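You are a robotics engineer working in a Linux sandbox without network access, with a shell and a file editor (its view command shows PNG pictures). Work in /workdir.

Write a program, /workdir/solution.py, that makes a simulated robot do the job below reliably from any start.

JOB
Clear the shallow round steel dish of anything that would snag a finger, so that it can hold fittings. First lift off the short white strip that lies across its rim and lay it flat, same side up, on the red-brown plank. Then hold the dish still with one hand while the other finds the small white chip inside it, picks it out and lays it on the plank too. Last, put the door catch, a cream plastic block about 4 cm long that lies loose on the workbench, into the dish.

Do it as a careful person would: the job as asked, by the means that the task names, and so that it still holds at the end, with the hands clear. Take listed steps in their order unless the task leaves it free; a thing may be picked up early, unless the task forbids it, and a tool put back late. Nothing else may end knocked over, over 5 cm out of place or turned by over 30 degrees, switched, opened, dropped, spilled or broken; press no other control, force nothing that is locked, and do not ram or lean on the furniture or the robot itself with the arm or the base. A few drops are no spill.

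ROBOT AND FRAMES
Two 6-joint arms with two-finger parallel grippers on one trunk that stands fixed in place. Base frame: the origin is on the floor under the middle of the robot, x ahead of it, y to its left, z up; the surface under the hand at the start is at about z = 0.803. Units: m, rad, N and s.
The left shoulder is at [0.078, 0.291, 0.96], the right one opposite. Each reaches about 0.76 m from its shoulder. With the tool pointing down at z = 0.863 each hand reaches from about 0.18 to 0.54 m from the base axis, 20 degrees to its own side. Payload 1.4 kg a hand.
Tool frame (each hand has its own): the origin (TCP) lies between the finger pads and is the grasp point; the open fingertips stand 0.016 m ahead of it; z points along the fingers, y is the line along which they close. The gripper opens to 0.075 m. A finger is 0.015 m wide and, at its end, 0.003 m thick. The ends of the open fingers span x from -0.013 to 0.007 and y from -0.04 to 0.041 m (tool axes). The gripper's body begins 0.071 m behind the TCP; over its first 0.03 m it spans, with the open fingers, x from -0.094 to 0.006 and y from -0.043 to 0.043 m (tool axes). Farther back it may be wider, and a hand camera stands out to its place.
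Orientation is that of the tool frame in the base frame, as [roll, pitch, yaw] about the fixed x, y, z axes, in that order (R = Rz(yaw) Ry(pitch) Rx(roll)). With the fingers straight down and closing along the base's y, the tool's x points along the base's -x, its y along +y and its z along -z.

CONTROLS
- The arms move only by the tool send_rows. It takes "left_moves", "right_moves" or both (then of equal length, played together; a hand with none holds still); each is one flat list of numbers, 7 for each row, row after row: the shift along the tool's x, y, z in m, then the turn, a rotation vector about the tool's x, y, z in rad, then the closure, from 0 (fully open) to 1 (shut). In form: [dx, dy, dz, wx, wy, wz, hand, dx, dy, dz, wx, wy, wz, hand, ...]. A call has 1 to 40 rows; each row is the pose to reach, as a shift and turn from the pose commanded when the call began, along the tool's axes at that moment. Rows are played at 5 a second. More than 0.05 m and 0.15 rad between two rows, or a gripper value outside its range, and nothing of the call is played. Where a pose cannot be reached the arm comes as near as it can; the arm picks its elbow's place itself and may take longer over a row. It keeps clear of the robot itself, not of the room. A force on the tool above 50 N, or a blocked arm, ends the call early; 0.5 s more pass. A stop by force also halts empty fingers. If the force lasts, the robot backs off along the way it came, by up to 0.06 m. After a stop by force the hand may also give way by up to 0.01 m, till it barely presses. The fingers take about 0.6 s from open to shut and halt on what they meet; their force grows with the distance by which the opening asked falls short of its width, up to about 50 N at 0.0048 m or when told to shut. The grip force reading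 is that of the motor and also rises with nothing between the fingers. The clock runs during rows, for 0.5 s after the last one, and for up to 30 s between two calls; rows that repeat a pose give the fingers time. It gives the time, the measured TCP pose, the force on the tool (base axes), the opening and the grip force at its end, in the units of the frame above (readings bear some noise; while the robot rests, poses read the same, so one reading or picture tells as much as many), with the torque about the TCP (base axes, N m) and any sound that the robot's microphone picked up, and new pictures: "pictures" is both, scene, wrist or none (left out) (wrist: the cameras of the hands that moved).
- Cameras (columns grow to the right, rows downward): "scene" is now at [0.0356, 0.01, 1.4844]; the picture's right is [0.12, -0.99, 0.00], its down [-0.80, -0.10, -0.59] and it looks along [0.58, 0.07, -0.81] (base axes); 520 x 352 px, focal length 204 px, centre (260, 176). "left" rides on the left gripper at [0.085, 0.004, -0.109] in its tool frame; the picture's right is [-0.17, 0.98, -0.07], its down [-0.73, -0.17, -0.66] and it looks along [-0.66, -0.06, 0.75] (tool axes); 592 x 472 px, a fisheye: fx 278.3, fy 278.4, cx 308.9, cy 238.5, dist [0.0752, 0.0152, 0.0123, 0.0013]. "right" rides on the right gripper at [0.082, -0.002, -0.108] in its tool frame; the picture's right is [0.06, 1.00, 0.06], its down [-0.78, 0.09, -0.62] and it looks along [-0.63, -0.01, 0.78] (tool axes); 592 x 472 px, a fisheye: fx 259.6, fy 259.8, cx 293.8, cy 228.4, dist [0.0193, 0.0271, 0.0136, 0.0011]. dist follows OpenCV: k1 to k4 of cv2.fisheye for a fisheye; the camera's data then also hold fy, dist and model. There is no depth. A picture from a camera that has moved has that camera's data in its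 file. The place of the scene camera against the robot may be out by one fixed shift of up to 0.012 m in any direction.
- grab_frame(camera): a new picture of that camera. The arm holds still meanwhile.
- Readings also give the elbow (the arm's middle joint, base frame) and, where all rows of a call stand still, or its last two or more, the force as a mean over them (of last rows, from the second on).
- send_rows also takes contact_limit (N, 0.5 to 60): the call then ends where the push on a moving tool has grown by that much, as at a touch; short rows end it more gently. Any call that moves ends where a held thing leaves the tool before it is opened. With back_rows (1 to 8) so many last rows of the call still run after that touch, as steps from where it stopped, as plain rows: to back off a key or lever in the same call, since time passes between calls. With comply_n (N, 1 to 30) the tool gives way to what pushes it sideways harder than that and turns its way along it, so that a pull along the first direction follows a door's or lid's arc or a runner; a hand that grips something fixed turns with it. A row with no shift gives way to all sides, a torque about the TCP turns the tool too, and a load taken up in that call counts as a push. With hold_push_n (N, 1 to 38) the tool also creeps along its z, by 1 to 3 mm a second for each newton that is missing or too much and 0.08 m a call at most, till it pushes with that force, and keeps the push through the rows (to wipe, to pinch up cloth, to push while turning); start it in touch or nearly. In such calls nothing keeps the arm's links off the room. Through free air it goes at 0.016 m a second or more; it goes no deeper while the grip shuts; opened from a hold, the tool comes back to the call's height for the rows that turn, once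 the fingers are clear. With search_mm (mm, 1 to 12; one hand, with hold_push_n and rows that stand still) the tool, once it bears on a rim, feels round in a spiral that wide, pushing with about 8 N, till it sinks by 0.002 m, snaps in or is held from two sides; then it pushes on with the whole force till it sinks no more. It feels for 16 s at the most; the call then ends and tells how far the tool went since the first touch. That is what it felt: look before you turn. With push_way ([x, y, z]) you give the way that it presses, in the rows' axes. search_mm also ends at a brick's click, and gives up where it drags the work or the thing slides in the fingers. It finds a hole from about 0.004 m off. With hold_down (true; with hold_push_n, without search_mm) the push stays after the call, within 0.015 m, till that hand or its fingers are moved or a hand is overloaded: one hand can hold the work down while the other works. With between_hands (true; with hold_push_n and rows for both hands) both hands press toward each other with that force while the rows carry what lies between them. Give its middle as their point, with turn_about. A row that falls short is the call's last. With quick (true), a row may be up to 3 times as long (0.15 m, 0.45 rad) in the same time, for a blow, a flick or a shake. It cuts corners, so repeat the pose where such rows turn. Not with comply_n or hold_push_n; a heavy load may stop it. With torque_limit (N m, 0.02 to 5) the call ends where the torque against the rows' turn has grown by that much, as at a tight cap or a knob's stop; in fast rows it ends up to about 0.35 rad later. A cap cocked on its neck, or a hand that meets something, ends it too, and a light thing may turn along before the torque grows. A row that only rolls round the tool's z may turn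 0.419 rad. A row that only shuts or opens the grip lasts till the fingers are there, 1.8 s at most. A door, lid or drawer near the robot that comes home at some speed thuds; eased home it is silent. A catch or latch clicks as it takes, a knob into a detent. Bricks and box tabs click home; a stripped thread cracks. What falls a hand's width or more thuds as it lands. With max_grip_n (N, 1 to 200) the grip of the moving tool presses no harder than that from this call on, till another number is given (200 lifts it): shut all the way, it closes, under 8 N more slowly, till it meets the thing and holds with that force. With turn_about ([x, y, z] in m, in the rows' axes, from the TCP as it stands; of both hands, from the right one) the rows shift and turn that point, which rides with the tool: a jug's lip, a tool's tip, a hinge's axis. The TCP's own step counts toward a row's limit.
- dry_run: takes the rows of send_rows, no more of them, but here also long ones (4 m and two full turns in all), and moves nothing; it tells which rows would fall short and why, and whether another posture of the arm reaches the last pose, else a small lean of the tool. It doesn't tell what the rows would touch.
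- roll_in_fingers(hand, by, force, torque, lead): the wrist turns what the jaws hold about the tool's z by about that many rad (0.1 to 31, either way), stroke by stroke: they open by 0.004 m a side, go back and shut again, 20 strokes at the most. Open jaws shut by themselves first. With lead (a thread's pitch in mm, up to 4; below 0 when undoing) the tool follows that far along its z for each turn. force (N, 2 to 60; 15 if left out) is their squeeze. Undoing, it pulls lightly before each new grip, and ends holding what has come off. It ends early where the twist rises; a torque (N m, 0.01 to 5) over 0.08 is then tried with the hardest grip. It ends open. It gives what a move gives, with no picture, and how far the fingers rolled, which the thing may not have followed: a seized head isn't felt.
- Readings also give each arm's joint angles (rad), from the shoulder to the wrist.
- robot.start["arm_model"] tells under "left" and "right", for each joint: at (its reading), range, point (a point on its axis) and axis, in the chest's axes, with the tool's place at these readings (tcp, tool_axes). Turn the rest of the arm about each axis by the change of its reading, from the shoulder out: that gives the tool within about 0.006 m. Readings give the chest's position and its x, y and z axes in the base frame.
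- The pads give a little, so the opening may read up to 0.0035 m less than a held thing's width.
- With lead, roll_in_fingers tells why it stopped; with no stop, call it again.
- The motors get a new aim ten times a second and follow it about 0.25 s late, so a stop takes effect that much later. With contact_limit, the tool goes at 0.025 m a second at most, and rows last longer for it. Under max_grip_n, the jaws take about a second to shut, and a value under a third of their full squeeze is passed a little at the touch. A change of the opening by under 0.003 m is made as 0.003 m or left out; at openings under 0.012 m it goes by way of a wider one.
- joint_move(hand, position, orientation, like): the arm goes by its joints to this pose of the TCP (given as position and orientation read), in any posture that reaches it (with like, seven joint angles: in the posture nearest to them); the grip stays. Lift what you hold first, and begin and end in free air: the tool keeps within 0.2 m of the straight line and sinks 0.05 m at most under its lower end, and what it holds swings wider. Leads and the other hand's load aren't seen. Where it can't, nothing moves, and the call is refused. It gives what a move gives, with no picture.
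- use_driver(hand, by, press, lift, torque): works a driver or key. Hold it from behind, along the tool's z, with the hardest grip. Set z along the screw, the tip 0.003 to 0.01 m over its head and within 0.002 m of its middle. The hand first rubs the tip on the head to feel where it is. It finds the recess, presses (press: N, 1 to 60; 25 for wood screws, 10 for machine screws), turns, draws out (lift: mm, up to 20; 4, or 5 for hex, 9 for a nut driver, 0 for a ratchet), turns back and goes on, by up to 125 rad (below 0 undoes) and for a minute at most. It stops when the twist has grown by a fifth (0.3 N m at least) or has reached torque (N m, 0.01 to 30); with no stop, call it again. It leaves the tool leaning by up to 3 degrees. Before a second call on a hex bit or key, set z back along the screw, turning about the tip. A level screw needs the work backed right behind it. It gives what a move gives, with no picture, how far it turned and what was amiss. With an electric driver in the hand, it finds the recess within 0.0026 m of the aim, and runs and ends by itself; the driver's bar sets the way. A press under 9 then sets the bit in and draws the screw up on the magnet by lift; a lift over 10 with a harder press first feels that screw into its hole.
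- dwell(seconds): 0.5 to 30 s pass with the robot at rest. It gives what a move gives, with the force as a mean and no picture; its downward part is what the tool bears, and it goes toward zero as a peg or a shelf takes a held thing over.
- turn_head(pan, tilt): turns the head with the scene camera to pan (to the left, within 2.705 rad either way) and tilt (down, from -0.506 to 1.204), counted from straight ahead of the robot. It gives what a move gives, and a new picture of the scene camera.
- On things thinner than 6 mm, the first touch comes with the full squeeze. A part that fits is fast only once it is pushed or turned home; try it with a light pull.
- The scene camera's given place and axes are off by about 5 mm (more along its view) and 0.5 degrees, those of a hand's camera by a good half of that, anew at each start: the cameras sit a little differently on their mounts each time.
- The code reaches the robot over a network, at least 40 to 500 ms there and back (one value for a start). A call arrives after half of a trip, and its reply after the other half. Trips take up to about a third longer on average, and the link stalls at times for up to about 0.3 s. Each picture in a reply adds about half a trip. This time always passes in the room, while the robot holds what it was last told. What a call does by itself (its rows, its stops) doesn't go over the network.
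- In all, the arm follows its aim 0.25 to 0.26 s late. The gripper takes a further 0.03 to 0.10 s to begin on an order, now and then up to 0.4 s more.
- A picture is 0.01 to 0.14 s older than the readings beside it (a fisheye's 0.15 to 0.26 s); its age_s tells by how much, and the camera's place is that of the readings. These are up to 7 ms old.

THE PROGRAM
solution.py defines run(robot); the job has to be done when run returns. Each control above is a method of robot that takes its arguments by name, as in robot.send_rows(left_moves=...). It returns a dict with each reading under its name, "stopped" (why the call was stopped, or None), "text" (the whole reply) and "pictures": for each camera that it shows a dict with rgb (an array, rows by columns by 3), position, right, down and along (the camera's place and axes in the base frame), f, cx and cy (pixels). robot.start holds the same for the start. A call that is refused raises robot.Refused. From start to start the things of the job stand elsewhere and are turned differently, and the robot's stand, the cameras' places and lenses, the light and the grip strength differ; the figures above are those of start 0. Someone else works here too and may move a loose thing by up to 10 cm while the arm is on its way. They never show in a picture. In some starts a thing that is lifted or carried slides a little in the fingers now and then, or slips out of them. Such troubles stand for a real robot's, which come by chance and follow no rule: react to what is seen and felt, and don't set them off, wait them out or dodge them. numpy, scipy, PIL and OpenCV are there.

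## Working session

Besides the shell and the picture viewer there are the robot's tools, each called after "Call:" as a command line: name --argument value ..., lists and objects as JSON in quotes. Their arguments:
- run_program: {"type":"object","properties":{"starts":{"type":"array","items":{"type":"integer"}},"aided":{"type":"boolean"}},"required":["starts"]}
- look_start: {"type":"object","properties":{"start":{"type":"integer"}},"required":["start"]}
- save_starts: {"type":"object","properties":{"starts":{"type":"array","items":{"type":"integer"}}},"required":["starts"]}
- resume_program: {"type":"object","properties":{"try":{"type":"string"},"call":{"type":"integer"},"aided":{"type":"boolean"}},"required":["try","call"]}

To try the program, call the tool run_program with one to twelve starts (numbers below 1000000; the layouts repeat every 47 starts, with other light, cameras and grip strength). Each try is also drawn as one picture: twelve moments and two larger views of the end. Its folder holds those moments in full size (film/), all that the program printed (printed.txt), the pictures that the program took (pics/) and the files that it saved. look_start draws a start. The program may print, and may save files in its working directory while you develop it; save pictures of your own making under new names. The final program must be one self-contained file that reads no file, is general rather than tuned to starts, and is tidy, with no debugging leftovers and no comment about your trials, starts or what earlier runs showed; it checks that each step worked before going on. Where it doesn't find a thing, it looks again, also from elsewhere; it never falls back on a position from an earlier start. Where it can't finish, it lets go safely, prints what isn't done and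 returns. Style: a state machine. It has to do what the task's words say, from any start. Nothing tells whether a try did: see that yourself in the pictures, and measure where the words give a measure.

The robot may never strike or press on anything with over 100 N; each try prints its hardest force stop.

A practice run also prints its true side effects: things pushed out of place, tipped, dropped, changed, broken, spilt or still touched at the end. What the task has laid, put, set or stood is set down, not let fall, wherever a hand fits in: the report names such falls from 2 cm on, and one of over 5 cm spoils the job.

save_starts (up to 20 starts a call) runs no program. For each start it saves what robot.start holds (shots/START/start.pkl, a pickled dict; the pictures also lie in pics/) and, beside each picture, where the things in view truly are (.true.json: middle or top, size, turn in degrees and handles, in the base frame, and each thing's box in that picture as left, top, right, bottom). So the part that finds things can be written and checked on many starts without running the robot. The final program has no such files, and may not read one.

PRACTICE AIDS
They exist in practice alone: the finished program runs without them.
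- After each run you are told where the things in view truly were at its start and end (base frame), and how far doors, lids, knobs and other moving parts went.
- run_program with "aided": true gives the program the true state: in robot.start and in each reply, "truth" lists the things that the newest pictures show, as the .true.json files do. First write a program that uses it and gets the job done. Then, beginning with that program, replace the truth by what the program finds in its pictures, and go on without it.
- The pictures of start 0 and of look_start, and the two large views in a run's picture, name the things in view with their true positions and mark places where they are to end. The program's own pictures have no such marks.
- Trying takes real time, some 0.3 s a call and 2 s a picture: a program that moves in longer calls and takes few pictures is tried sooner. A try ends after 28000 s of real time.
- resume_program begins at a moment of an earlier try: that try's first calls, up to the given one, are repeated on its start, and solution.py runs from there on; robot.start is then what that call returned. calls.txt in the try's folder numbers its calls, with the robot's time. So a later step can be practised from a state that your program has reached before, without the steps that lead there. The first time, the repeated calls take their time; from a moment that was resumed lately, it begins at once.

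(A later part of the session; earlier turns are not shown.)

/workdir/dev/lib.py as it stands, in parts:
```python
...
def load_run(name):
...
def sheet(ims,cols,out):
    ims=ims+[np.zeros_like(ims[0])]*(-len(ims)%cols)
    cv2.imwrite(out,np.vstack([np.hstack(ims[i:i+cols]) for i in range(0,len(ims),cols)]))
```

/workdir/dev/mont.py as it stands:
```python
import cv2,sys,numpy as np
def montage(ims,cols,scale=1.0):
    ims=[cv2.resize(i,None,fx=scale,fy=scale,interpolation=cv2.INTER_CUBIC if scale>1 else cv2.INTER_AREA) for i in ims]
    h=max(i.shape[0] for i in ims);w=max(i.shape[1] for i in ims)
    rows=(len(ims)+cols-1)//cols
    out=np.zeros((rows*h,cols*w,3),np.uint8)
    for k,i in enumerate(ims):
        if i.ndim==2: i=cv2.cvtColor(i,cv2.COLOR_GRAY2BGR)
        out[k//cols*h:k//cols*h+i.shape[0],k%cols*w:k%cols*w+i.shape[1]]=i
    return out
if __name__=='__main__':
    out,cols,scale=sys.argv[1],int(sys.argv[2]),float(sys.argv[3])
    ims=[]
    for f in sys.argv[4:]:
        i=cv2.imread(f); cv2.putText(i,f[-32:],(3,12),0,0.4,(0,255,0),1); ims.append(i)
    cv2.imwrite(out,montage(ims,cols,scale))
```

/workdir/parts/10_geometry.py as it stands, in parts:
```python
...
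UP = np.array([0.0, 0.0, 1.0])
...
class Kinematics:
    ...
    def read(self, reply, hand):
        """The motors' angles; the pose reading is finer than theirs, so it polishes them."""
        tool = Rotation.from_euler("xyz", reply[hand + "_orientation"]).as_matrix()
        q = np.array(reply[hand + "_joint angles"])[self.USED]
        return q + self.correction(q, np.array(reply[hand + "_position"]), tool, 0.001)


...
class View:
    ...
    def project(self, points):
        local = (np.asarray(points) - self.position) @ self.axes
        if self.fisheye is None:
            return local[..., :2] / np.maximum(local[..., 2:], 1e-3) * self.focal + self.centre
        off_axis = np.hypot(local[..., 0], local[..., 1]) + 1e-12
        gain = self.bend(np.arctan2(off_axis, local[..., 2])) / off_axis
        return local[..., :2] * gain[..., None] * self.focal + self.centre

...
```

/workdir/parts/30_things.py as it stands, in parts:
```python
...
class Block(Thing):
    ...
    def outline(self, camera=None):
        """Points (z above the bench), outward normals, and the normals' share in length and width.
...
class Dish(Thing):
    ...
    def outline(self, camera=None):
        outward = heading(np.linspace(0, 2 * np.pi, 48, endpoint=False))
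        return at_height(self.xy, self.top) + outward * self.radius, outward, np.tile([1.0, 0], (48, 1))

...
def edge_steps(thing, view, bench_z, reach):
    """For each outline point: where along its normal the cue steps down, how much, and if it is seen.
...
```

```bash
cd /workdir && cat dev/t17.py dev/show.sh dev/sum.py dev/ed.py dev/build.sh; sed -n 300,320p parts/10_geometry.py; cat dev/lib.py
```

```text
exec(open('/workdir/dev/lib.py').read())
D=load_run(sys.argv[1]);z=D['z'];ims=[]
for a in sys.argv[2:]:
    n,name,*sp=a.split(':');n=int(n)
    ts=[t for k,t in D['F'] if t.name.endswith(name) and k<=n] or [t for k,t in D['F'] if t.name.endswith(name)][:1]
    ims.append(crop(D['V'][n],ts[-1],z,400,span=float(sp[0]) if sp else None))
sheet(ims,3,'/workdir/view/c.png')
#!/bin/sh
# show.sh run from-regex [lines]
sed -n "/$2/,\$p" /workdir/runs/$1/dev.txt | grep -v " pic \|cand" | sed 's/  */ /g; s/\[ /[/g; s/ \]/]/g; s/ t [0-9]*$//; s/ cpu.*//' | cut -c1-170 | head -${3:-60}
# one-line statistics of runs: python dev/sum.py 011
from lib import *
np.set_printoptions(precision=0)
for f in sorted(glob.glob('/workdir/runs/%s*/dev.txt'%sys.argv[1]),key=lambda f:(f[14:17],int(f.split('start')[1].split('/')[0]))):
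    L=open(f).read().split('\n');T={};out=[];st='';mark={};low=[]
    for l in L:
        w=l.split()
        if not w: continue
        if w[0]=='TRUTH': T[w[1]]=(np.array(eval(l[l.index('['):l.index(']')+1]))*1000,int(w[w.index('tilt')+1]))
        if w[0]=='==':
            if st=='hold_dish' and 'dish' in T: out.append('hold%s t%d'%(T['dish'][0]-mark['dish'][0],T['dish'][1]))
            if st=='take' and what in T and what in mark: out.append('take-%s%s t%d w%s'%(what,T[what][0]-mark[what][0],T[what][1],lastw))
            if st=='set_down' and what in T and 'pre' in mark: out.append('fall%d'%(mark['pre'][2]-T[what][0][2]))
            st=w[1];what=w[w.index('call')-1];mark=dict(T);lastw=''
        if len(w)>1 and w[1]=='touch' and what in T: mark['pre']=T[what][0]
        if len(w)>1 and w[1]=='grip': lastw=w[w.index('w')+1]
        if w[0]=='still':
            k=w.index('before')
            if float(w[k+1])<.5: low.append('%s:%s/%s/%s'%(w[k-2],w[k+1],w[k+4],w[k+2]))
    print(f[14:].split('/')[0],' '.join(out).replace('. ',' ').replace('.]',']').replace('  ',' ').replace('[ ','['),'LOW',*low)
def sub(p,pairs):
    s=open(p).read()
    for a,b in pairs:
        assert s.count(a)==1,(p,a,s.count(a))
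        s=s.replace(a,b)
    open(p,'w').write(s)
def between(p,a,b,new):
    s=open(p).read();i=s.index(a);j=s.index(b,i);open(p,'w').write(s[:i]+new+s[j:])
G,C,T,M,P,F,J=['/workdir/parts/'+n+'.py' for n in '10_geometry 20_calibration 30_things 40_motion 50_planning 60_finding 70_job'.split()]
#!/bin/sh
# build.sh [final] : writes solution.py (with the development hooks unless "final")
cd /workdir
if [ "$1" = final ]; then cat parts/*.py > solution.py; else cat parts/*.py dev/hooks.py $@ > solution.py; fi
python -c "import ast;ast.parse(open('solution.py').read())" && wc -l solution.py

class Grid:
    """A level raster on which pictures are drawn as from straight above: rows along x, columns along y."""

    def __init__(self, low, high, step):
        self.low, self.step = np.array(low[:2], float), step
        self.xy = np.stack(np.meshgrid(np.arange(low[0], high[0], step),
                                       np.arange(low[1], high[1], step), indexing="ij"), -1)

    def draw(self, view, z):
        """The logarithms of red, green and blue, and where they are valid."""
        pixels = view.project(at_height(self.xy, z))
        return sample(view.logs, pixels), sample(view.free, pixels, cv2.INTER_NEAREST) > 0

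    def place(self, cells):
        return self.low + np.asarray(cells) * self.step

    def cell(self, xy):
        return (np.asarray(xy)[..., :2] - self.low) / self.step


import os;os.environ['OMP_NUM_THREADS']=os.environ['OPENBLAS_NUM_THREADS']='1'
import glob,pickle,sys,time,json
sys.path.insert(0,'/workdir/dev')
for _f in sorted(glob.glob('/workdir/parts/*.py')): exec(compile(open(_f).read(),_f,'exec'))
from mont import montage
np.set_printoptions(precision=2,suppress=True,linewidth=180)
def mkview(cal,name,pic,r):
    v=View(name,pic)
    if name!='scene':
        K=cal.arms[name];v.joints=K.read(r,name);v.torque=K.gravity_torque(v.joints);v.opening=r[name+'_grip_width']
    cal.place(v)
    for h in HANDS:
        K=cal.arms[h];q=K.read(r,h);p,R=K.pose(q+cal.joint_error(h,K.gravity_torque(q)))
        for part in hand_parts(r[h+'_grip_width']): v.hide(part@R.T+p,8 if h==name else 3)
    return v
def truth_of(s):
    T={}
    for c in ['scene','left','right']:
        for t in json.load(open(f'/workdir/shots/{s}/pics/000_{c}.true.json'))['things']: T[t['name'].split()[-1]]=t
    return T
def things_from_truth(T):
    z=T['dish']['foot_top_z'][0];out={}
    for key,proto in (('dish',DISH),('plank',PLANK),('strip',STRIP),('chip',CHIP),('catch',CATCH)):
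        if key not in T: continue
        t=T[key];size=np.array(t['size']);yaw=t['yaw']*DEG
        if size[1]>size[0]*1.2: size=size[[1,0,2]];yaw+=np.pi/2
        if key=='dish': size[:2]=size[1]
        th=proto.at(t['centre'],yaw,t['foot_top_z'][0]-z);th.size=size;out[proto.name]=th
    if 'chip' in out and out['dish'].margin(out['chip'].xy)>0: out['chip'].inside=out['dish']
    return z,out
def load_run(name):
    D=pickle.load(open(f'/workdir/runs/{name}/dev.pkl','rb'));V={}
    files=sorted(glob.glob(f'/workdir/runs/{name}/pics/*.png'),key=lambda f:int(os.path.basename(f).split('_')[0]))[-len(D['views']):]
    for d,f in zip(D['views'],files):
        assert d['name'] in f
        v=View.__new__(View);vars(v).update(d)
        v.rgb=cv2.imread(f)[...,::-1].copy()
        v.logs=np.log(cv2.GaussianBlur(v.rgb.astype(np.float32),(0,0),0.6)+10)
        v.free=np.unpackbits(d['free'])[:v.rgb.shape[0]*v.rgb.shape[1]].reshape(v.rgb.shape[:2]);V[v.number]=v
    D['V']=V;D['z']=D['values'][0];F=[]
    for e in D['events']:
        if e[0]=='found':
            t=copy.copy({k.name:k for k in (DISH,PLANK,STRIP,CHIP,CATCH)}[e[2]['name']]);t.xy,t.yaw,t.size,t.foot=[e[2][k] for k in ('xy','yaw','size','foot')];F.append((e[1],t))
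    D['F']=F
    return D
def crop(v,t,z,size=300,draw=True,span=None):
    mid=at_height(t.xy,z+t.top);c=v.project(mid);h=(span or max(t.size[0]*.9,.03))/v.pixel_size(mid);k=size/2/h
    M=np.array([[k,0,size/2-k*c[0]],[0,k,size/2-k*c[1]]]);im=cv2.warpAffine(v.rgb,M,(size,size),flags=cv2.INTER_CUBIC)[...,::-1].copy()
    if draw:
        for p in v.project(t.outline(v.position-z*UP)[0]+z*UP): cv2.circle(im,np.round((p-c)*k+size/2).astype(int).tolist(),1,(0,255,0),-1)
    cv2.putText(im,str(v.number),(3,14),0,.5,(0,255,255),1)
    return im
def sheet(ims,cols,out):
    ims=ims+[np.zeros_like(ims[0])]*(-len(ims)%cols)
    cv2.imwrite(out,np.vstack([np.hstack(ims[i:i+cols]) for i in range(0,len(ims),cols)]))
```

```bash
cd /workdir && grep -n "still" runs/011_start*/dev.txt | cut -c1-150 | head -120
```

```text
runs/011_start10/dev.txt:67:      still strip True before 0.94 1.00 after 1.00 1.00 shift [ 0.3 -3.2]
runs/011_start10/dev.txt:79:      still plank True before 0.32 0.45 after 0.32 0.42 shift [ 0.8 -1. ]
runs/011_start10/dev.txt:114:      still dish True before 0.99 0.90 after 1.00 0.88 shift [-1.  2.]
runs/011_start10/dev.txt:139:      still dish True before 0.61 0.77 after 0.63 0.77 shift [ 0.7 -2.6]
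runs/011_start10/dev.txt:154:      still plank True before 0.53 0.45 after 0.54 0.45 shift [-1.  -0.8]
runs/011_start10/dev.txt:208:      still door catch True before 0.95 1.00 after 1.00 1.00 shift [0.7 1.3]
runs/011_start10/dev.txt:237:      still door catch True before 1.00 1.00 after 1.00 1.00 shift [0.3 0.1]
runs/011_start10/dev.txt:250:      still dish True before 0.95 0.85 after 0.84 0.85 shift [-1.5  1.5]
runs/011_start10/dev.txt:279:      still strip True before 1.00 1.00 after 1.00 1.00 shift [-1.6  1.5]
runs/011_start10/dev.txt:280:      still plank True before 1.00 1.00 after 0.98 1.00 shift [-2.  -0.9]
runs/011_start10/dev.txt:281:      still chip True before 1.00 1.00 after 1.00 1.00 shift [-0.2  0.2]
runs/011_start10/dev.txt:282:      still plank True before 1.00 1.00 after 0.98 1.00 shift [-2.  -0.9]
runs/011_start10/dev.txt:283:      still door catch True before 0.63 1.00 after 0.68 1.00 shift [-0.6 -2.1]
runs/011_start10/dev.txt:284:      still dish True before 0.98 1.00 after 0.98 1.00 shift [-2.  -0.7]
runs/011_start2/dev.txt:70:      still strip True before 1.00 1.00 after 1.00 1.00 shift [ 0.2 -1.1]
runs/011_start2/dev.txt:82:      still plank False before 0.23 0.38 after 0.25 0.38 shift [-5.7 -2. ]
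runs/011_start2/dev.txt:92:      still plank True before 0.28 0.38 after 0.30 0.42 shift [ 1.6 -1.2]
runs/011_start2/dev.txt:128:      still dish True before 1.00 0.88 after 1.00 0.88 shift [-0.8  1.8]
runs/011_start2/dev.txt:152:      still dish True before 0.48 0.77 after 0.51 0.79 shift [ 0.5 -2.2]
runs/011_start2/dev.txt:168:      still plank False before 0.17 0.95 after 0.27 1.00 shift [ -0.8 -21.2]
runs/011_start2/dev.txt:178:      still plank False before 0.16 0.97 after 0.36 0.97 shift [ 10.3 -25.2]
runs/011_start2/dev.txt:188:      still plank False before 0.17 0.97 after 0.31 0.97 shift [  5.3 -26.8]
runs/011_start2/dev.txt:197:      still plank False before 0.16 0.97 after 0.32 1.00 shift [  5.5 -27.5]
runs/011_start2/dev.txt:207:      still plank False before 0.17 0.97 after 0.34 0.97 shift [  9.5 -26. ]
runs/011_start2/dev.txt:216:      still plank False before 0.17 0.97 after 0.32 1.00 shift [  5.2 -27.4]
runs/011_start2/dev.txt:226:      still plank False before 0.17 0.97 after 0.31 1.00 shift [  4.5 -26.7]
runs/011_start2/dev.txt:236:      still plank False before 0.17 0.97 after 0.31 1.00 shift [  4.1 -27.6]
runs/011_start2/dev.txt:246:      still plank False before 0.17 0.97 after 0.30 1.00 shift [  1.9 -25.5]
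runs/011_start2/dev.txt:256:      still plank False before 0.16 0.97 after 0.31 1.00 shift [  4.5 -28.2]
runs/011_start20/dev.txt:68:      still strip True before 0.68 1.00 after 0.57 1.00 shift [-0.3 -4. ]
runs/011_start20/dev.txt:92:      still strip True before 0.37 1.00 after 0.32 1.00 shift [ 0.  -3.7]
runs/011_start20/dev.txt:105:      still plank True before 0.94 0.47 after 0.33 0.68 shift [0.6 1. ]
runs/011_start20/dev.txt:139:      still dish True before 0.97 0.94 after 1.00 0.96 shift [-2.1  0.2]
runs/011_start20/dev.txt:171:      still dish True before 0.84 0.85 after 0.84 0.85 shift [-3.1  1.1]
runs/011_start20/dev.txt:191:      still plank True before 0.96 0.47 after 0.86 0.47 shift [ 2.3 -3.5]
runs/011_start20/dev.txt:271:      still door catch True before 1.00 1.00 after 1.00 1.00 shift [-0.9 -1.2]
runs/011_start20/dev.txt:284:      still dish True before 0.68 0.85 after 0.68 0.85 shift [-1.1  2.6]
runs/011_start20/dev.txt:309:      still strip True before 1.00 1.00 after 1.00 1.00 shift [-4.9  2.6]
runs/011_start20/dev.txt:310:      still plank True before 0.57 1.00 after 1.00 1.00 shift [-8.1  3.3]
runs/011_start20/dev.txt:311:      still chip True before 1.00 1.00 after 1.00 1.00 shift [0.1 0.2]
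runs/011_start20/dev.txt:312:      still plank True before 0.57 1.00 after 1.00 1.00 shift [-8.1  3.3]
runs/011_start20/dev.txt:313:      still door catch True before 1.00 1.00 after 1.00 1.00 shift [ 0.7 -0.9]
runs/011_start20/dev.txt:314:      still dish True before 1.00 1.00 after 0.99 1.00 shift [-2.6 -2.4]
runs/011_start4/dev.txt:87:      still strip True before 0.94 1.00 after 0.94 1.00 shift [ 0.8 -2. ]
runs/011_start4/dev.txt:100:      still plank True before 0.36 0.40 after 0.47 0.42 shift [-0.7  3.6]
runs/011_start4/dev.txt:133:      still dish True before 1.00 0.90 after 1.00 0.90 shift [-1.7  2.2]
runs/011_start4/dev.txt:159:      still dish True before 0.50 0.71 after 0.52 0.73 shift [ 1.  -1.9]
runs/011_start4/dev.txt:173:      still plank True before 0.65 0.42 after 0.62 0.45 shift [-1.2 -3.7]
runs/011_start4/dev.txt:228:      still door catch True before 1.00 1.00 after 1.00 1.00 shift [ 0.5 -0.2]
runs/011_start4/dev.txt:240:      still dish True before 0.35 0.83 after 1.00 0.83 shift [8.9 2.6]
runs/011_start4/dev.txt:265:      still strip True before 1.00 1.00 after 0.96 1.00 shift [-4.6  6.5]
runs/011_start4/dev.txt:266:      still plank True before 1.00 1.00 after 1.00 1.00 shift [-4.1  7.8]
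runs/011_start4/dev.txt:267:      still chip True before 1.00 1.00 after 1.00 1.00 shift [-0.5  0.5]
runs/011_start4/dev.txt:268:      still plank True before 1.00 1.00 after 1.00 1.00 shift [-4.1  7.8]
runs/011_start4/dev.txt:269:      still door catch True before 1.00 1.00 after 1.00 1.00 shift [ 0.6 -0.3]
runs/011_start4/dev.txt:270:      still dish True before 0.99 1.00 after 0.98 1.00 shift [-1.3 -0.7]
runs/011_start5/dev.txt:69:      still strip True before 0.95 1.00 after 0.96 1.00 shift [-0.2 -3.5]
runs/011_start5/dev.txt:82:      still plank False before 0.22 0.47 after 0.21 0.47 shift [-0.7 -0.1]
runs/011_start5/dev.txt:92:      still plank False before 0.17 0.45 after 0.21 0.50 shift [3.  0.4]
runs/011_start5/dev.txt:102:      still plank False before 0.14 0.47 after 0.20 0.50 shift [3.6 0.5]
runs/011_start5/dev.txt:112:      still plank False before 0.18 0.45 after 0.20 0.50 shift [1.  0.2]
runs/011_start5/dev.txt:122:      still plank False before 0.18 0.45 after 0.20 0.47 shift [0.7 0.1]
runs/011_start5/dev.txt:132:      still plank False before 0.16 0.45 after 0.20 0.53 shift [2.  0.3]
runs/011_start5/dev.txt:142:      still plank False before 0.18 0.45 after 0.20 0.47 shift [0.4 0. ]
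runs/011_start5/dev.txt:152:      still plank False before 0.17 0.45 after 0.20 0.50 shift [1.8 0.3]
runs/011_start5/dev.txt:162:      still plank False before 0.18 0.45 after 0.21 0.47 shift [0.5 0.1]
runs/011_start5/dev.txt:172:      still plank False before 0.18 0.45 after 0.21 0.47 shift [1.4 0.2]
runs/011_start6/dev.txt:101:      still strip True before 1.00 1.00 after 1.00 1.00 shift [-0.1 -0.6]
runs/011_start6/dev.txt:113:      still plank False before 0.28 0.38 after 0.28 0.38 shift [0.9 0.8]
runs/011_start6/dev.txt:123:      still plank True before 0.25 0.38 after 0.31 0.38 shift [ 2.2 -0.9]
runs/011_start6/dev.txt:159:      still dish True before 1.00 0.90 after 1.00 0.90 shift [-0.2  2.1]
runs/011_start6/dev.txt:187:      still dish True before 0.54 0.75 after 0.58 0.75 shift [ 1.  -1.8]
runs/011_start6/dev.txt:204:      still plank True before 0.44 0.50 after 0.61 0.50 shift [-0.1 12.9]
runs/011_start6/dev.txt:257:      still door catch False before 0.01 1.00 after 0.01 1.00 shift [ 2.1 -3.7]
runs/011_start6/dev.txt:309:      still door catch False before 0.25 1.00 after 1.00 1.00 shift [ 1.7 -8. ]
runs/011_start6/dev.txt:330:      still door catch False before 0.06 1.00 after 1.00 1.00 shift [12.5 -2.8]
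runs/011_start6/dev.txt:351:      still door catch False before 0.07 1.00 after 1.00 1.00 shift [10.5 -3.2]
runs/011_start6/dev.txt:372:      still door catch False before 0.21 1.00 after 1.00 1.00 shift [ 8.4 -3. ]
runs/011_start6/dev.txt:393:      still door catch False before 0.22 1.00 after 1.00 1.00 shift [ 6.6 -3.7]
runs/011_start6/dev.txt:414:      still door catch False before 0.24 1.00 after 1.00 1.00 shift [ 5.5 -3.6]
runs/011_start6/dev.txt:435:      still door catch False before 0.22 1.00 after 1.00 1.00 shift [ 6.8 -3.4]
runs/011_start6/dev.txt:456:      still door catch False before 0.24 1.00 after 1.00 1.00 shift [ 7.  -3.1]
runs/011_start6/dev.txt:477:      still door catch False before 0.25 1.00 after 1.00 1.00 shift [ 6.1 -3.8]
runs/011_start8/dev.txt:67:      still strip True before 0.95 1.00 after 0.98 1.00 shift [-0.5 -3. ]
runs/011_start8/dev.txt:82:      still plank True before 0.33 0.45 after 0.33 0.45 shift [-0.4 -0.2]
runs/011_start8/dev.txt:115:      still dish True before 1.00 0.90 after 1.00 0.88 shift [-1.   2.3]
runs/011_start8/dev.txt:143:      still dish True before 0.56 0.81 after 0.58 0.79 shift [ 0.8 -1.1]
runs/011_start8/dev.txt:162:      still plank True before 0.89 0.68 after 0.91 0.68 shift [ 1.9 -0.7]
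runs/011_start8/dev.txt:213:      still door catch True before 1.00 1.00 after 0.38 1.00 shift [-8.7  6.5]
runs/011_start8/dev.txt:226:      still dish True before 0.75 0.83 after 0.75 0.83 shift [-0.8  1.8]
runs/011_start8/dev.txt:255:      still strip True before 1.00 1.00 after 1.00 1.00 shift [-0.6  0.9]
runs/011_start8/dev.txt:256:      still plank True before 0.98 1.00 after 1.00 1.00 shift [-1.5  1.9]
runs/011_start8/dev.txt:257:      still chip True before 1.00 1.00 after 1.00 1.00 shift [-0.1  0.5]
runs/011_start8/dev.txt:258:      still plank True before 0.98 1.00 after 1.00 1.00 shift [-1.5  1.9]
runs/011_start8/dev.txt:259:      still door catch True before 0.72 1.00 after 0.71 1.00 shift [ 5.6 -2.2]
runs/011_start8/dev.txt:260:      still dish True before 0.99 1.00 after 0.98 1.00 shift [-2.6 -1.3]
runs/011_start9/dev.txt:67:      still strip True before 1.00 0.75 after 1.00 0.75 shift [ 1.  -0.9]
runs/011_start9/dev.txt:80:      still plank True before 0.46 0.40 after 0.47 0.38 shift [-6.4  1.1]
runs/011_start9/dev.txt:115:      still dish True before 1.00 0.85 after 1.00 0.85 shift [-1.   1.4]
runs/011_start9/dev.txt:145:      still dish True before 0.52 0.77 after 0.59 0.77 shift [ 0.8 -2.7]
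runs/011_start9/dev.txt:162:      still plank True before 0.94 0.93 after 0.94 0.95 shift [-2.1 -4.1]
runs/011_start9/dev.txt:218:      still door catch True before 1.00 1.00 after 1.00 1.00 shift [-0.6  1.1]
runs/011_start9/dev.txt:230:      still dish True before 0.69 0.88 after 0.76 0.85 shift [-0.5  2.1]
runs/011_start9/dev.txt:256:      still strip True before 1.00 1.00 after 1.00 1.00 shift [-1.7  3.4]
runs/011_start9/dev.txt:257:      still plank True before 0.99 1.00 after 1.00 1.00 shift [-3.5  3.3]
runs/011_start9/dev.txt:258:      still chip True before 1.00 1.00 after 1.00 1.00 shift [-0.5  0.6]
runs/011_start9/dev.txt:259:      still plank True before 0.99 1.00 after 1.00 1.00 shift [-3.5  3.3]
runs/011_start9/dev.txt:260:      still door catch True before 0.95 1.00 after 0.94 1.00 shift [-1.8  0.1]
runs/011_start9/dev.txt:261:      still dish True before 1.00 1.00 after 1.00 1.00 shift [-1.4 -1.5]
```

```bash
cd /workdir && sed -n 280,300p parts/10_geometry.py; cat > dev/t30.py <<'EOF'
# full pictures with the outline of a thing, coloured by edge strength: t30.py run:call:thing ...
exec(open('/workdir/dev/lib.py').read())
ims=[];R={}
for a in sys.argv[1:]:
    run,n,name=a.split(':');n=int(n)
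    D=R.setdefault(run,None) or load_run(run);R[run]=D;z=D['z'];v=D['V'][n]
    im=v.rgb[...,::-1].copy()
    if name:
        ts=[t for k,t in D['F'] if t.name.endswith(name) and k<=n] or [t for k,t in D['F'] if t.name.endswith(name)][:1];t=ts[-1]
        _,s,seen,_=edge_steps(t,v,z,0.6*t.slack)
        for p,st,se in zip(v.project(t.outline()[0]+z*UP),s,seen):
            cv2.circle(im,np.round(p).astype(int).tolist(),2,(0,int(255*st),int(255*(1-st))) if se else (255,0,0),-1)
    cv2.putText(im,a,(3,14),0,.5,(0,255,255),1)
    o=np.zeros((472,592,3),np.uint8);o[:im.shape[0],:im.shape[1]]=im;ims.append(o)
sheet(ims,min(3,len(ims)) if len(ims)!=4 else 2,'/workdir/view/c.png')
EOF
timeout 100 python dev/t30.py 011_start5:56:plank 011_start2:54:plank 011_start2:100:plank 011_start4:145:dish; sed -n 150,172p runs/011_start2/dev.txt | cut -c1-200
```

```text
    def sees(self, points):
        return sample(self.free, self.project(points), cv2.INTER_NEAREST) > 0

    def pixel_size(self, point):
        return np.linalg.norm(point - self.position) / self.focal[0]


def sample(image, pixels, method=cv2.INTER_LINEAR):
    """The image's values at pixels given in an array of any shape."""
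    shape = pixels.shape[:-1]
    flat = np.clip(pixels, -9, 9000).astype(np.float32).reshape(-1, 2)
    padded = np.resize(flat, (len(flat) // 256 + 1, 256, 2))
    values = cv2.remap(image, padded, None, method, borderMode=cv2.BORDER_REPLICATE)
    return values.reshape((-1,) + image.shape[2:])[:len(flat)].reshape(shape + image.shape[2:])


def blur(image, sigma):
    return cv2.GaussianBlur(image, (0, 0), sigma)


   #90 move r to [417.6 -83.2] h 59.8 ang [90.3 24.   0. ] err [ 0.3 -2.3 -1.6] [-0.4  0.2 -0.5] F [-4.5, -1.2, -1.1] w 34.7 t 245
   #91 pic right ties 244 bench 801.9 play [0.18, -0.05, -0.0, -0.0, -0.04, -0.07]
      still dish True before 0.48 0.77 after 0.51 0.79 shift [ 0.5 -2.2]
   #92 move r to [417.6 -83.2] h 16.8 ang [90.3 24.   0. ] err [-0.5  0.2  0.3] [-0.1 -0.   0.1] F [-0.3, -0.2, 1.7] w 34.7 t 249
   #92 settle r to [417.6 -83.2] h 16.8 ang [90.3 24.   0. ] err [-0.5  0.2  0.3] [-0.1 -0.   0.1] F [-0.3, -0.2, 1.7] w 34.7 t 249
      TRUTH dish [0.423, -0.057, 0.82] 90.0 tilt 0 [0.802, 0.838] 
      TRUTH chip [0.423, -0.08, 0.807] 90.0 tilt 0 [0.806, 0.809] 
   #96 touch r to [417.6 -83.2] h 4.0 ang [90.3 24.   0. ] err [-0.6 -0.1 -0.2] [-0.1  0.3 -0.1] F [-1.5, -0.4, 2.3] w 34.7 t 257
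      TRUTH dish [0.424, -0.057, 0.819] 90.0 tilt 0 [0.802, 0.837] 
      TRUTH chip [0.425, -0.08, 0.807] 90.0 tilt 0 [0.806, 0.809] 
   #97 grip r [0.0, 25.0] w 17.3 gf 23.4 F [-3.3, -1.6, 2.8] at [418.1 -81.9 824. ]
== carry chip call 97 cpu 18
      TRUTH chip [0.424, -0.08, 0.852] 90.0 tilt 0 [0.851, 0.854] 
   #98 move r to [418.  -81.7] h 51.8 ang [90.1 24.  -0. ] err [-0.4 -0.7 -2.5] [ 0.1  0.1 -0. ] F [-0.7, 0.2, -1.7] w 17.3 t 264
   #98 settle r to [418.  -81.7] h 51.8 ang [90.1 24.  -0. ] err [-0.4 -0.7 -2.5] [ 0.1  0.1 -0. ] F [-0.7, 0.2, -1.7] w 17.3 t 264
      TRUTH chip [0.417, -0.439, 0.852] 34.0 tilt 1 [0.851, 0.854] 
   #99 move r to [ 408.9 -438.8] h 51.8 ang [34.2 24.   0. ] err [-0.9 -0.9 -1.9] [-0.   0.3  0. ] F [1.8, -1.6, -0.7] w 17.3 t 270
   #100 pic right ties 174 bench 801.8 play [-0.03, 0.03, 0.0, 0.07, 0.02, 0.02]
      still plank False before 0.17 0.95 after 0.27 1.00 shift [ -0.8 -21.2]
   #101 pic scene ties 0 bench 801.8 
      cand [101] plank 1.00 [ 374. -326.] 109 f0 | 0.34 [ 411. -439.] 108 f0 | 0.31 [674. -72.] 179 f0 | 0.23 [ 352. -265.] 109 f0 | 0.21 [ 460. -162.] 14 f0
== carry chip call 101 cpu 19
      TRUTH chip [0.417, -0.438, 0.854] 34.0 tilt 0 [0.853, 0.856] 
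```

View /workdir/view/c.png

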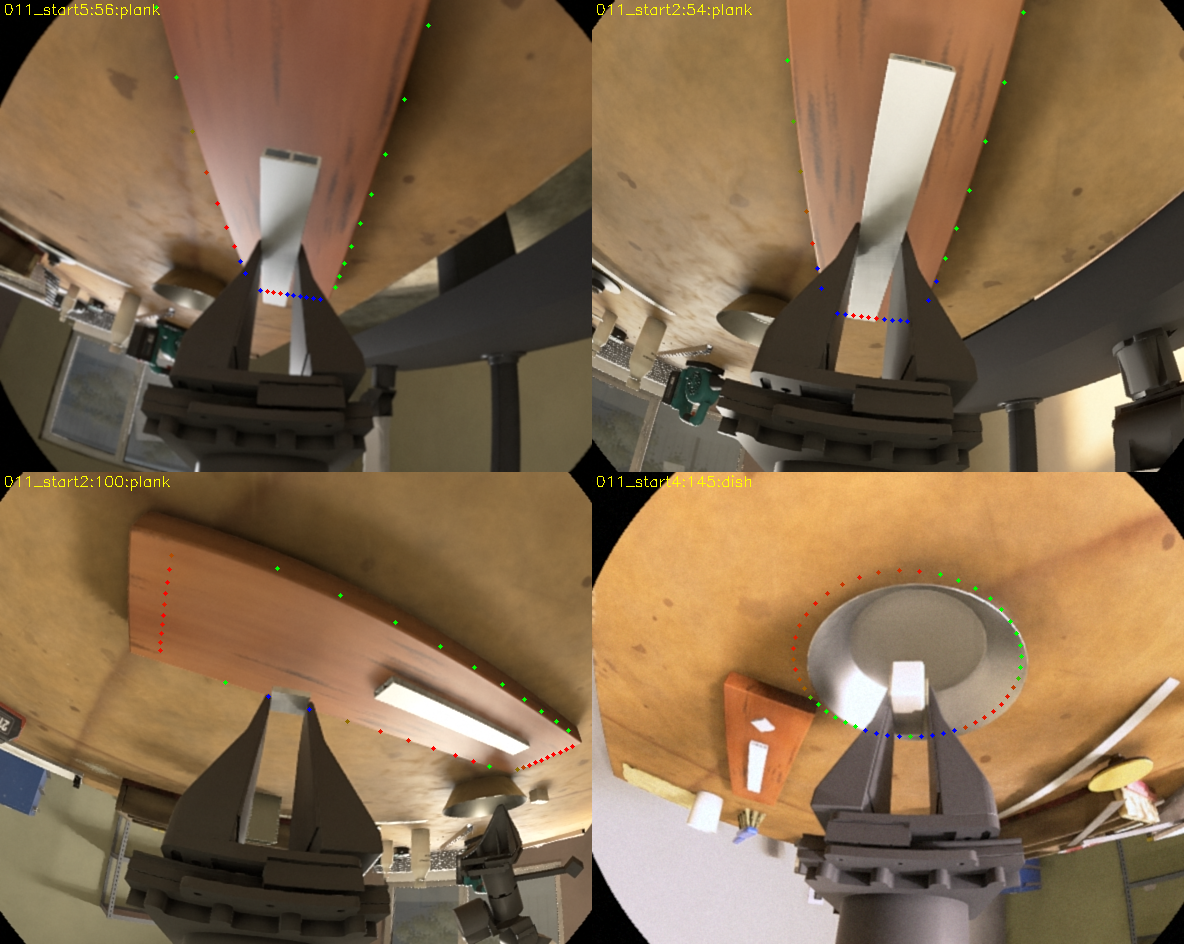

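```bash
cd /workdir && grep -h "FOUND plank\|TRUTH plank" runs/011_start*/dev.txt runs/010_start*/dev.txt | sed 's/  */ /g' | cut -c1-170; sed -n 205,250p runs/011_start4/dev.txt | sed 's/  */ /g' | cut -c1-190
```

```text
 TRUTH plank [0.402, -0.186, 0.803] -140.0 tilt 0 [0.794, 0.812] [0.373, 0.096, 0.017]
 FOUND plank xy [ 405.9 -185.2] yaw 40.4 size [371.2 97.4 17.7] foot 0.0 slope 0.00 ERR [3.9 0.8] yaw 0.4
 FOUND plank xy [ 406.1 -185.4] yaw 40.4 size [372.9 97. 17.7] foot 0.0 slope 0.00 ERR [4.1 0.6] yaw 0.4
 FOUND plank xy [ 405.7 -185.2] yaw 40.5 size [372.7 96.9 17.7] foot 0.0 slope 0.00 ERR [3.7 0.8] yaw 0.5
 TRUTH plank [0.387, -0.343, 0.811] -71.0 tilt 0 [0.802, 0.821] [0.394, 0.094, 0.019]
 FOUND plank xy [ 380.7 -343. ] yaw 109.4 size [394.2 96.2 17.7] foot 0.0 slope 0.00 ERR [-6.3 0. ] yaw 0.4
 FOUND plank xy [ 376.5 -332.4] yaw 109.2 size [371.9 96.3 17.7] foot 0.0 slope 0.00 ERR [-10.5 10.6] yaw 0.2
 TRUTH plank [0.554, -0.221, 0.813] 147.0 tilt 0 [0.803, 0.822] [0.382, 0.094, 0.018]
 FOUND plank xy [ 550. -226.8] yaw 146.7 size [382.2 95.3 17.7] foot 0.0 slope 0.00 ERR [-4. -5.8] yaw -0.3
 FOUND plank xy [ 549.9 -225.7] yaw 146.4 size [380.8 95.1 17.7] foot 0.0 slope 0.00 ERR [-4.1 -4.7] yaw -0.6
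 FOUND plank xy [ 553. -228.3] yaw 146.3 size [371.9 95.2 17.7] foot 0.0 slope 0.00 ERR [-1. -7.3] yaw -0.7
 TRUTH plank [0.565, -0.296, 0.806] -62.0 tilt 0 [0.798, 0.814] [0.367, 0.088, 0.017]
 FOUND plank xy [ 553.9 -298.5] yaw 118.4 size [369.9 88.3 17.7] foot 0.0 slope 0.00 ERR [-11.1 -2.5] yaw 0.4
 FOUND plank xy [ 555. -300.7] yaw 117.5 size [367.7 89.9 17.7] foot 0.0 slope 0.00 ERR [-10. -4.7] yaw -0.5
 FOUND plank xy [ 555.7 -303.1] yaw 117.4 size [372.1 90. 17.7] foot 0.0 slope 0.00 ERR [-9.3 -7.1] yaw -0.6
 TRUTH plank [0.404, -0.246, 0.818] 100.0 tilt 0 [0.809, 0.826] [0.382, 0.099, 0.017]
 FOUND plank xy [ 404.6 -250.9] yaw 99.5 size [382. 99.8 17.7] foot 0.0 slope 0.00 ERR [ 0.6 -4.9] yaw -0.5
 TRUTH plank [0.417, -0.356, 0.814] 92.0 tilt 0 [0.805, 0.823] [0.378, 0.095, 0.018]
 FOUND plank xy [ 405.9 -312.1] yaw 91.8 size [371.4 94.6 17.7] foot 0.0 slope 0.00 ERR [-11.1 43.9] yaw -0.2
 FOUND plank xy [ 404.5 -292.2] yaw 91.7 size [372.2 95.9 17.7] foot 0.0 slope 0.00 ERR [-12.5 63.8] yaw -0.3
 FOUND plank xy [ 405. -291.1] yaw 91.5 size [371.2 95.4 17.7] foot 0.0 slope 0.00 ERR [-12. 64.9] yaw -0.5
 TRUTH plank [0.43, -0.205, 0.805] -61.0 tilt 0 [0.797, 0.814] [0.361, 0.094, 0.018]
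 FOUND plank xy [ 425.3 -208.2] yaw 118.4 size [360.1 95.1 17.7] foot 0.0 slope 0.00 ERR [-4.7 -3.2] yaw -0.6
 FOUND plank xy [ 428.3 -214.3] yaw 118.2 size [371.8 95.2 17.7] foot 0.0 slope 0.00 ERR [-1.7 -9.3] yaw -0.8
 FOUND plank xy [ 425.7 -208.6] yaw 118.6 size [359.9 94.4 17.7] foot 0.0 slope 0.00 ERR [-4.3 -3.6] yaw -0.4
 TRUTH plank [0.483, -0.328, 0.805] -7.0 tilt 0 [0.797, 0.813] [0.355, 0.089, 0.017]
 FOUND plank xy [ 478.3 -330.8] yaw 173.1 size [352.8 89.6 17.7] foot 0.0 slope 0.00 ERR [-4.7 -2.8] yaw 0.1
 TRUTH plank [0.484, -0.326, 0.805] -7.0 tilt 0 [0.797, 0.813] 
 FOUND plank xy [ 480.1 -327.9] yaw 172.4 size [351.9 91.6 17.7] foot 0.0 slope 0.00 ERR [-3.9 -1.9] yaw -0.6
 TRUTH plank [0.483, -0.324, 0.805] -8.0 tilt 0 [0.797, 0.813] 
 FOUND plank xy [ 478.6 -328.2] yaw 172.1 size [353.1 89.7 17.7] foot 0.0 slope 0.00 ERR [-4.4 -4.2] yaw 0.1
 TRUTH plank [0.529, -0.198, 0.812] 44.0 tilt 0 [0.803, 0.82] [0.394, 0.089, 0.017]
 FOUND plank xy [ 521.7 -198.8] yaw 44.0 size [392.6 89.5 17.7] foot 0.0 slope 0.00 ERR [-7.3 -0.8] yaw -0.0
 FOUND plank xy [ 521.4 -199.5] yaw 44.1 size [393.3 89.9 17.7] foot 0.0 slope 0.00 ERR [-7.6 -1.5] yaw 0.1
 FOUND plank xy [ 521.4 -199.2] yaw 44.1 size [393. 90.3 17.7] foot 0.0 slope 0.00 ERR [-7.6 -1.2] yaw 0.1
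 TRUTH plank [0.554, -0.221, 0.813] 147.0 tilt 0 [0.803, 0.822] [0.382, 0.094, 0.018]
 FOUND plank xy [ 549.7 -226.6] yaw 146.8 size [381.3 95.1 17.7] foot 0.0 slope 0.00 ERR [-4.3 -5.6] yaw -0.2
 TRUTH plank [0.529, -0.194, 0.8] -11.0 tilt 0 [0.791, 0.808] [0.379, 0.095, 0.017]
 FOUND plank xy [ 538.2 -195.8] yaw 168.4 size [377.9 95.2 17.7] foot 0.0 slope 0.00 ERR [ 9.2 -1.8] yaw -0.6
 TRUTH plank [0.531, -0.194, 0.8] -11.0 tilt 0 [0.791, 0.808] 
 TRUTH plank [0.532, -0.193, 0.8] -11.0 tilt 0 [0.791, 0.808] 
 FOUND plank xy [ 541.8 -193. ] yaw 168.5 size [376.7 97.7 17.7] foot 0.0 slope 0.00 ERR [9.8 0. ] yaw -0.5
 FOUND plank xy [ 541. -194.1] yaw 168.5 size [376.8 95.5 17.7] foot 0.0 slope 0.00 ERR [ 9. -1.1] yaw -0.5
 TRUTH plank [0.533, -0.237, 0.804] -142.0 tilt 0 [0.795, 0.812] [0.357, 0.094, 0.017]
 FOUND plank xy [ 534.7 -248.6] yaw 37.3 size [371.9 95. 17.7] foot 0.0 slope 0.00 ERR [ 1.7 -11.6] yaw -0.7
 TRUTH plank [0.533, -0.236, 0.804] -142.0 tilt 0 [0.796, 0.812] 
 FOUND plank xy [ 542.1 -242.3] yaw 37.6 size [355.2 94.4 17.7] foot 0.0 slope 0.00 ERR [ 9.1 -6.3] yaw -0.4
 TRUTH plank [0.533, -0.235, 0.804] -142.0 tilt 0 [0.796, 0.812] 
 FOUND plank xy [ 541.6 -240.3] yaw 37.8 size [354.8 95.4 17.7] foot 0.0 slope 0.00 ERR [ 8.6 -5.3] yaw -0.2
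 #124 move r to [ 170. -500.] h 183.6 ang [-55. 10. 0.] err [0.1 0.5 0.3] [ 0. -0.2 0.1] F [1.9, -0.7, 1.2] w 75.0 t 347
 #125 move l to [517.4 68.5] h 116.1 ang [ 64.9 -0. -15. ] err [-0.2 0.6 -1.8] [ 0.2 0.1 -0.3] F [-5.7, 2.7, -2.1] w 74.6 t 352
 #126 pic left ties 278 bench 798.4 play [-0.01, -0.06, -0.01, 0.01, 0.02, -0.07]
 cand [126] dish 1.00 [502. -6.] 0 f0 | 0.22 [481. -35.] -0 f0
 #127 move l to [495.7 9.7] h 106.2 ang [ 45. 10. -15.] err [ 0.4 0.4 -0.3] [ 0.2 -0.1 0.1] F [-4.6, 2.9, -0.6] w 74.6 t 356
 #128 pic left ties 217 bench 798.4 play [-0.03, -0.03, -0.0, -0.02, 0.04, -0.04]
 cand [128] dish 1.00 [501. -7.] -0 f0 | 1.00 [501. -7.] 0 f0
 FOUND dish xy [501.7 -6.4] yaw -0.0 size [139.1 139.1 38.5] foot 0.0 slope 0.00 ERR [-10.3 -2.4] yaw -7.0
 #129 move l to [330. 290.] h 173.3 ang [-0. 15. 0.] err [ 0.2 -0.7 0.2] [-0. 0.1 0. ] F [2.9, -0.4, 1.4] w 74.6 t 362
 #130 move l to [170. 500.] h 183.6 ang [55. 10. 0.] err [ 0. -0.8 -0.2] [ 0.1 -0.3 -0.3] F [1.9, 1.2, 1.5] w 74.6 t 366
 #131 pic scene ties 0 bench 798.4 
 cand [131] door catch 1.00 [364. 251.] -2 f0 | 1.00 [364. 251.] -3 f0 | 0.96 [644. 194.] -9 f0 | 0.84 [738. 118.] -18 f0 | 0.84 [721. 133.] -21 f0
 #132 move l to [330. 290.] h 173.3 ang [-0. 15. 0.] err [-0.6 0.9 -0.5] [0.2 0.3 0.2] F [-3.2, 1.2, -2.2] w 74.6 t 372
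 #133 move l to [419.1 304.9] h 100.0 ang [ 30.7 -0. -15. ] err [-0.8 0.1 -0.5] [ 0.4 -0. -0.2] F [-4.6, -1.6, 0.3] w 74.6 t 375
 #134 pic left ties 236 bench 798.2 play [-0.02, -0.0, 0.01, 0.11, 0.01, -0.03]
 cand [134] door catch 1.00 [364. 252.] -7 f0 | 1.00 [364. 251.] -6 f0
 #135 move l to [386. 256.3] h 88.8 ang [30.8 -0. 0. ] err [-1.1 0.3 -0.1] [0. 0.1 0.2] F [1.2, 0.6, -0.2] w 74.6 t 379
 #136 pic left ties 267 bench 798.2 play [0.02, -0.0, 0.0, -0.02, -0.04, 0.0]
 cand [136] door catch 1.00 [364. 251.] -4 f0 | 1.00 [364. 251.] 175 f0
 FOUND door catch xy [364.2 251.5] yaw -6.5 size [39.1 18.7 22. ] foot 0.0 slope 0.00 ERR [-9.8 -1.5] yaw -0.5
== take door catch call 136 cpu 22
 #137 move l to [364. 251.5] h 59.8 ang [-6.5 15. 0. ] err [-0.5 0.3 -0.1] [ 0.1 -0. -0.1] F [4.0, -0.5, 0.4] w 34.7 t 384
 #138 pic left ties 205 bench 798.5 play [0.05, 0.06, 0.01, 0.05, 0.01, 0.06]
 still door catch True before 1.00 1.00 after 1.00 1.00 shift [ 0.5 -0.2]
 #139 move l to [364. 251.5] h 31.8 ang [-6.5 15. 0. ] err [-0.8 -0.2 -0. ] [ 0. 0.1 -0.1] F [-0.2, 0.8, 0.2] w 34.7 t 388
 #139 settle l to [364. 251.5] h 31.8 ang [-6.5 15. 0. ] err [-0.8 -0.2 -0. ] [ 0. 0.1 -0.1] F [-0.2, 0.8, 0.2] w 34.7 t 388
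 #141 settle l to [364. 251.5] h 4.7 ang [-6.5 15. 0. ] err [-0.4 0.8 -0.3] [0. 0.3 0.2] F [-1.3, -1.8, 1.2] w 34.7 t 394
 #142 grip l [0.0, 25.0] w 18.2 gf 23.5 F [-0.4, -1.5, 2.4] at [363.7 252.8 820.8]
== carry door catch call 142 cpu 22
 TRUTH catch [0.373, 0.254, 0.859] 84.0 tilt 0 [0.847, 0.87] 
 #143 move l to [363.7 252.8] h 56.0 ang [-6.2 15. 0. ] err [-1.1 0.8 -1.4] [-0.1 0.3 0.2] F [-0.3, -0.2, -2.4] w 18.2 t 400
 #143 settle l to [363.7 252.8] h 56.0 ang [-6.2 15. 0. ] err [-1.1 0.8 -1.4] [-0.1 0.3 0.2] F [-0.3, -0.2, -2.4] w 18.2 t 400
 TRUTH catch [0.499, 0.0, 0.858] 60.0 tilt 0 [0.846, 0.869] 
 #144 move l to [498. -2.8] h 56.0 ang [-30. 15. 0.] err [-0.1 2. -2.7] [ 0.3 -0. 0.3] F [-4.1, 3.8, -0.4] w 18.2 t 406
 #145 pic left ties 0 bench 798.5 play [0.0, 0.0, 0.0, 0.0, 0.0, 0.0]
 still dish True before 0.35 0.83 after 1.00 0.83 shift [8.9 2.6]
== set_down door catch call 145 cpu 23
 TRUTH catch [0.501, -0.003, 0.821] 60.0 tilt 0 [0.809, 0.832] 
 #146 move l to [498. -2.8] h 18.0 ang [-30. 15. 0.] err [-1.8 -0.2 -1.6] [0.1 0.1 0. ] F [6.4, -5.5, 0.1] w 18.2 t 410
 TRUTH catch [0.503, -0.003, 0.818] 60.0 tilt 0 [0.807, 0.83] 
 TRUTH catch [0.501, -0.001, 0.813] 60.0 tilt 1 [0.802, 0.825] 
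 TRUTH catch [0.501, -0.002, 0.813] 60.0 tilt 0 [0.802, 0.825] 
 #149 touch l to [498. -2.8] h 8.0 ang [-30. 15. 0.] err [-2.2 0.4 -0.4] [ 0.2 0.5 -0.3] F [2.6, -3.4, 4.2] w 18.2 t 416
 #150 grip l [0.0302] w 30.3 gf 0.0 F [-1.7, 1.0, 2.4] at [497.1 -2.8 824.2]
 #151 move l to [497.1 -2.8] h 59.8 ang [-30.2 14.8 -0. ] err [0.1 1.9 1.6] [-0.2 -0.3 -0.1] F [5.0, -3.1, 0.6] w 30.3 t 422
== locate door catch call 151 cpu 23
```

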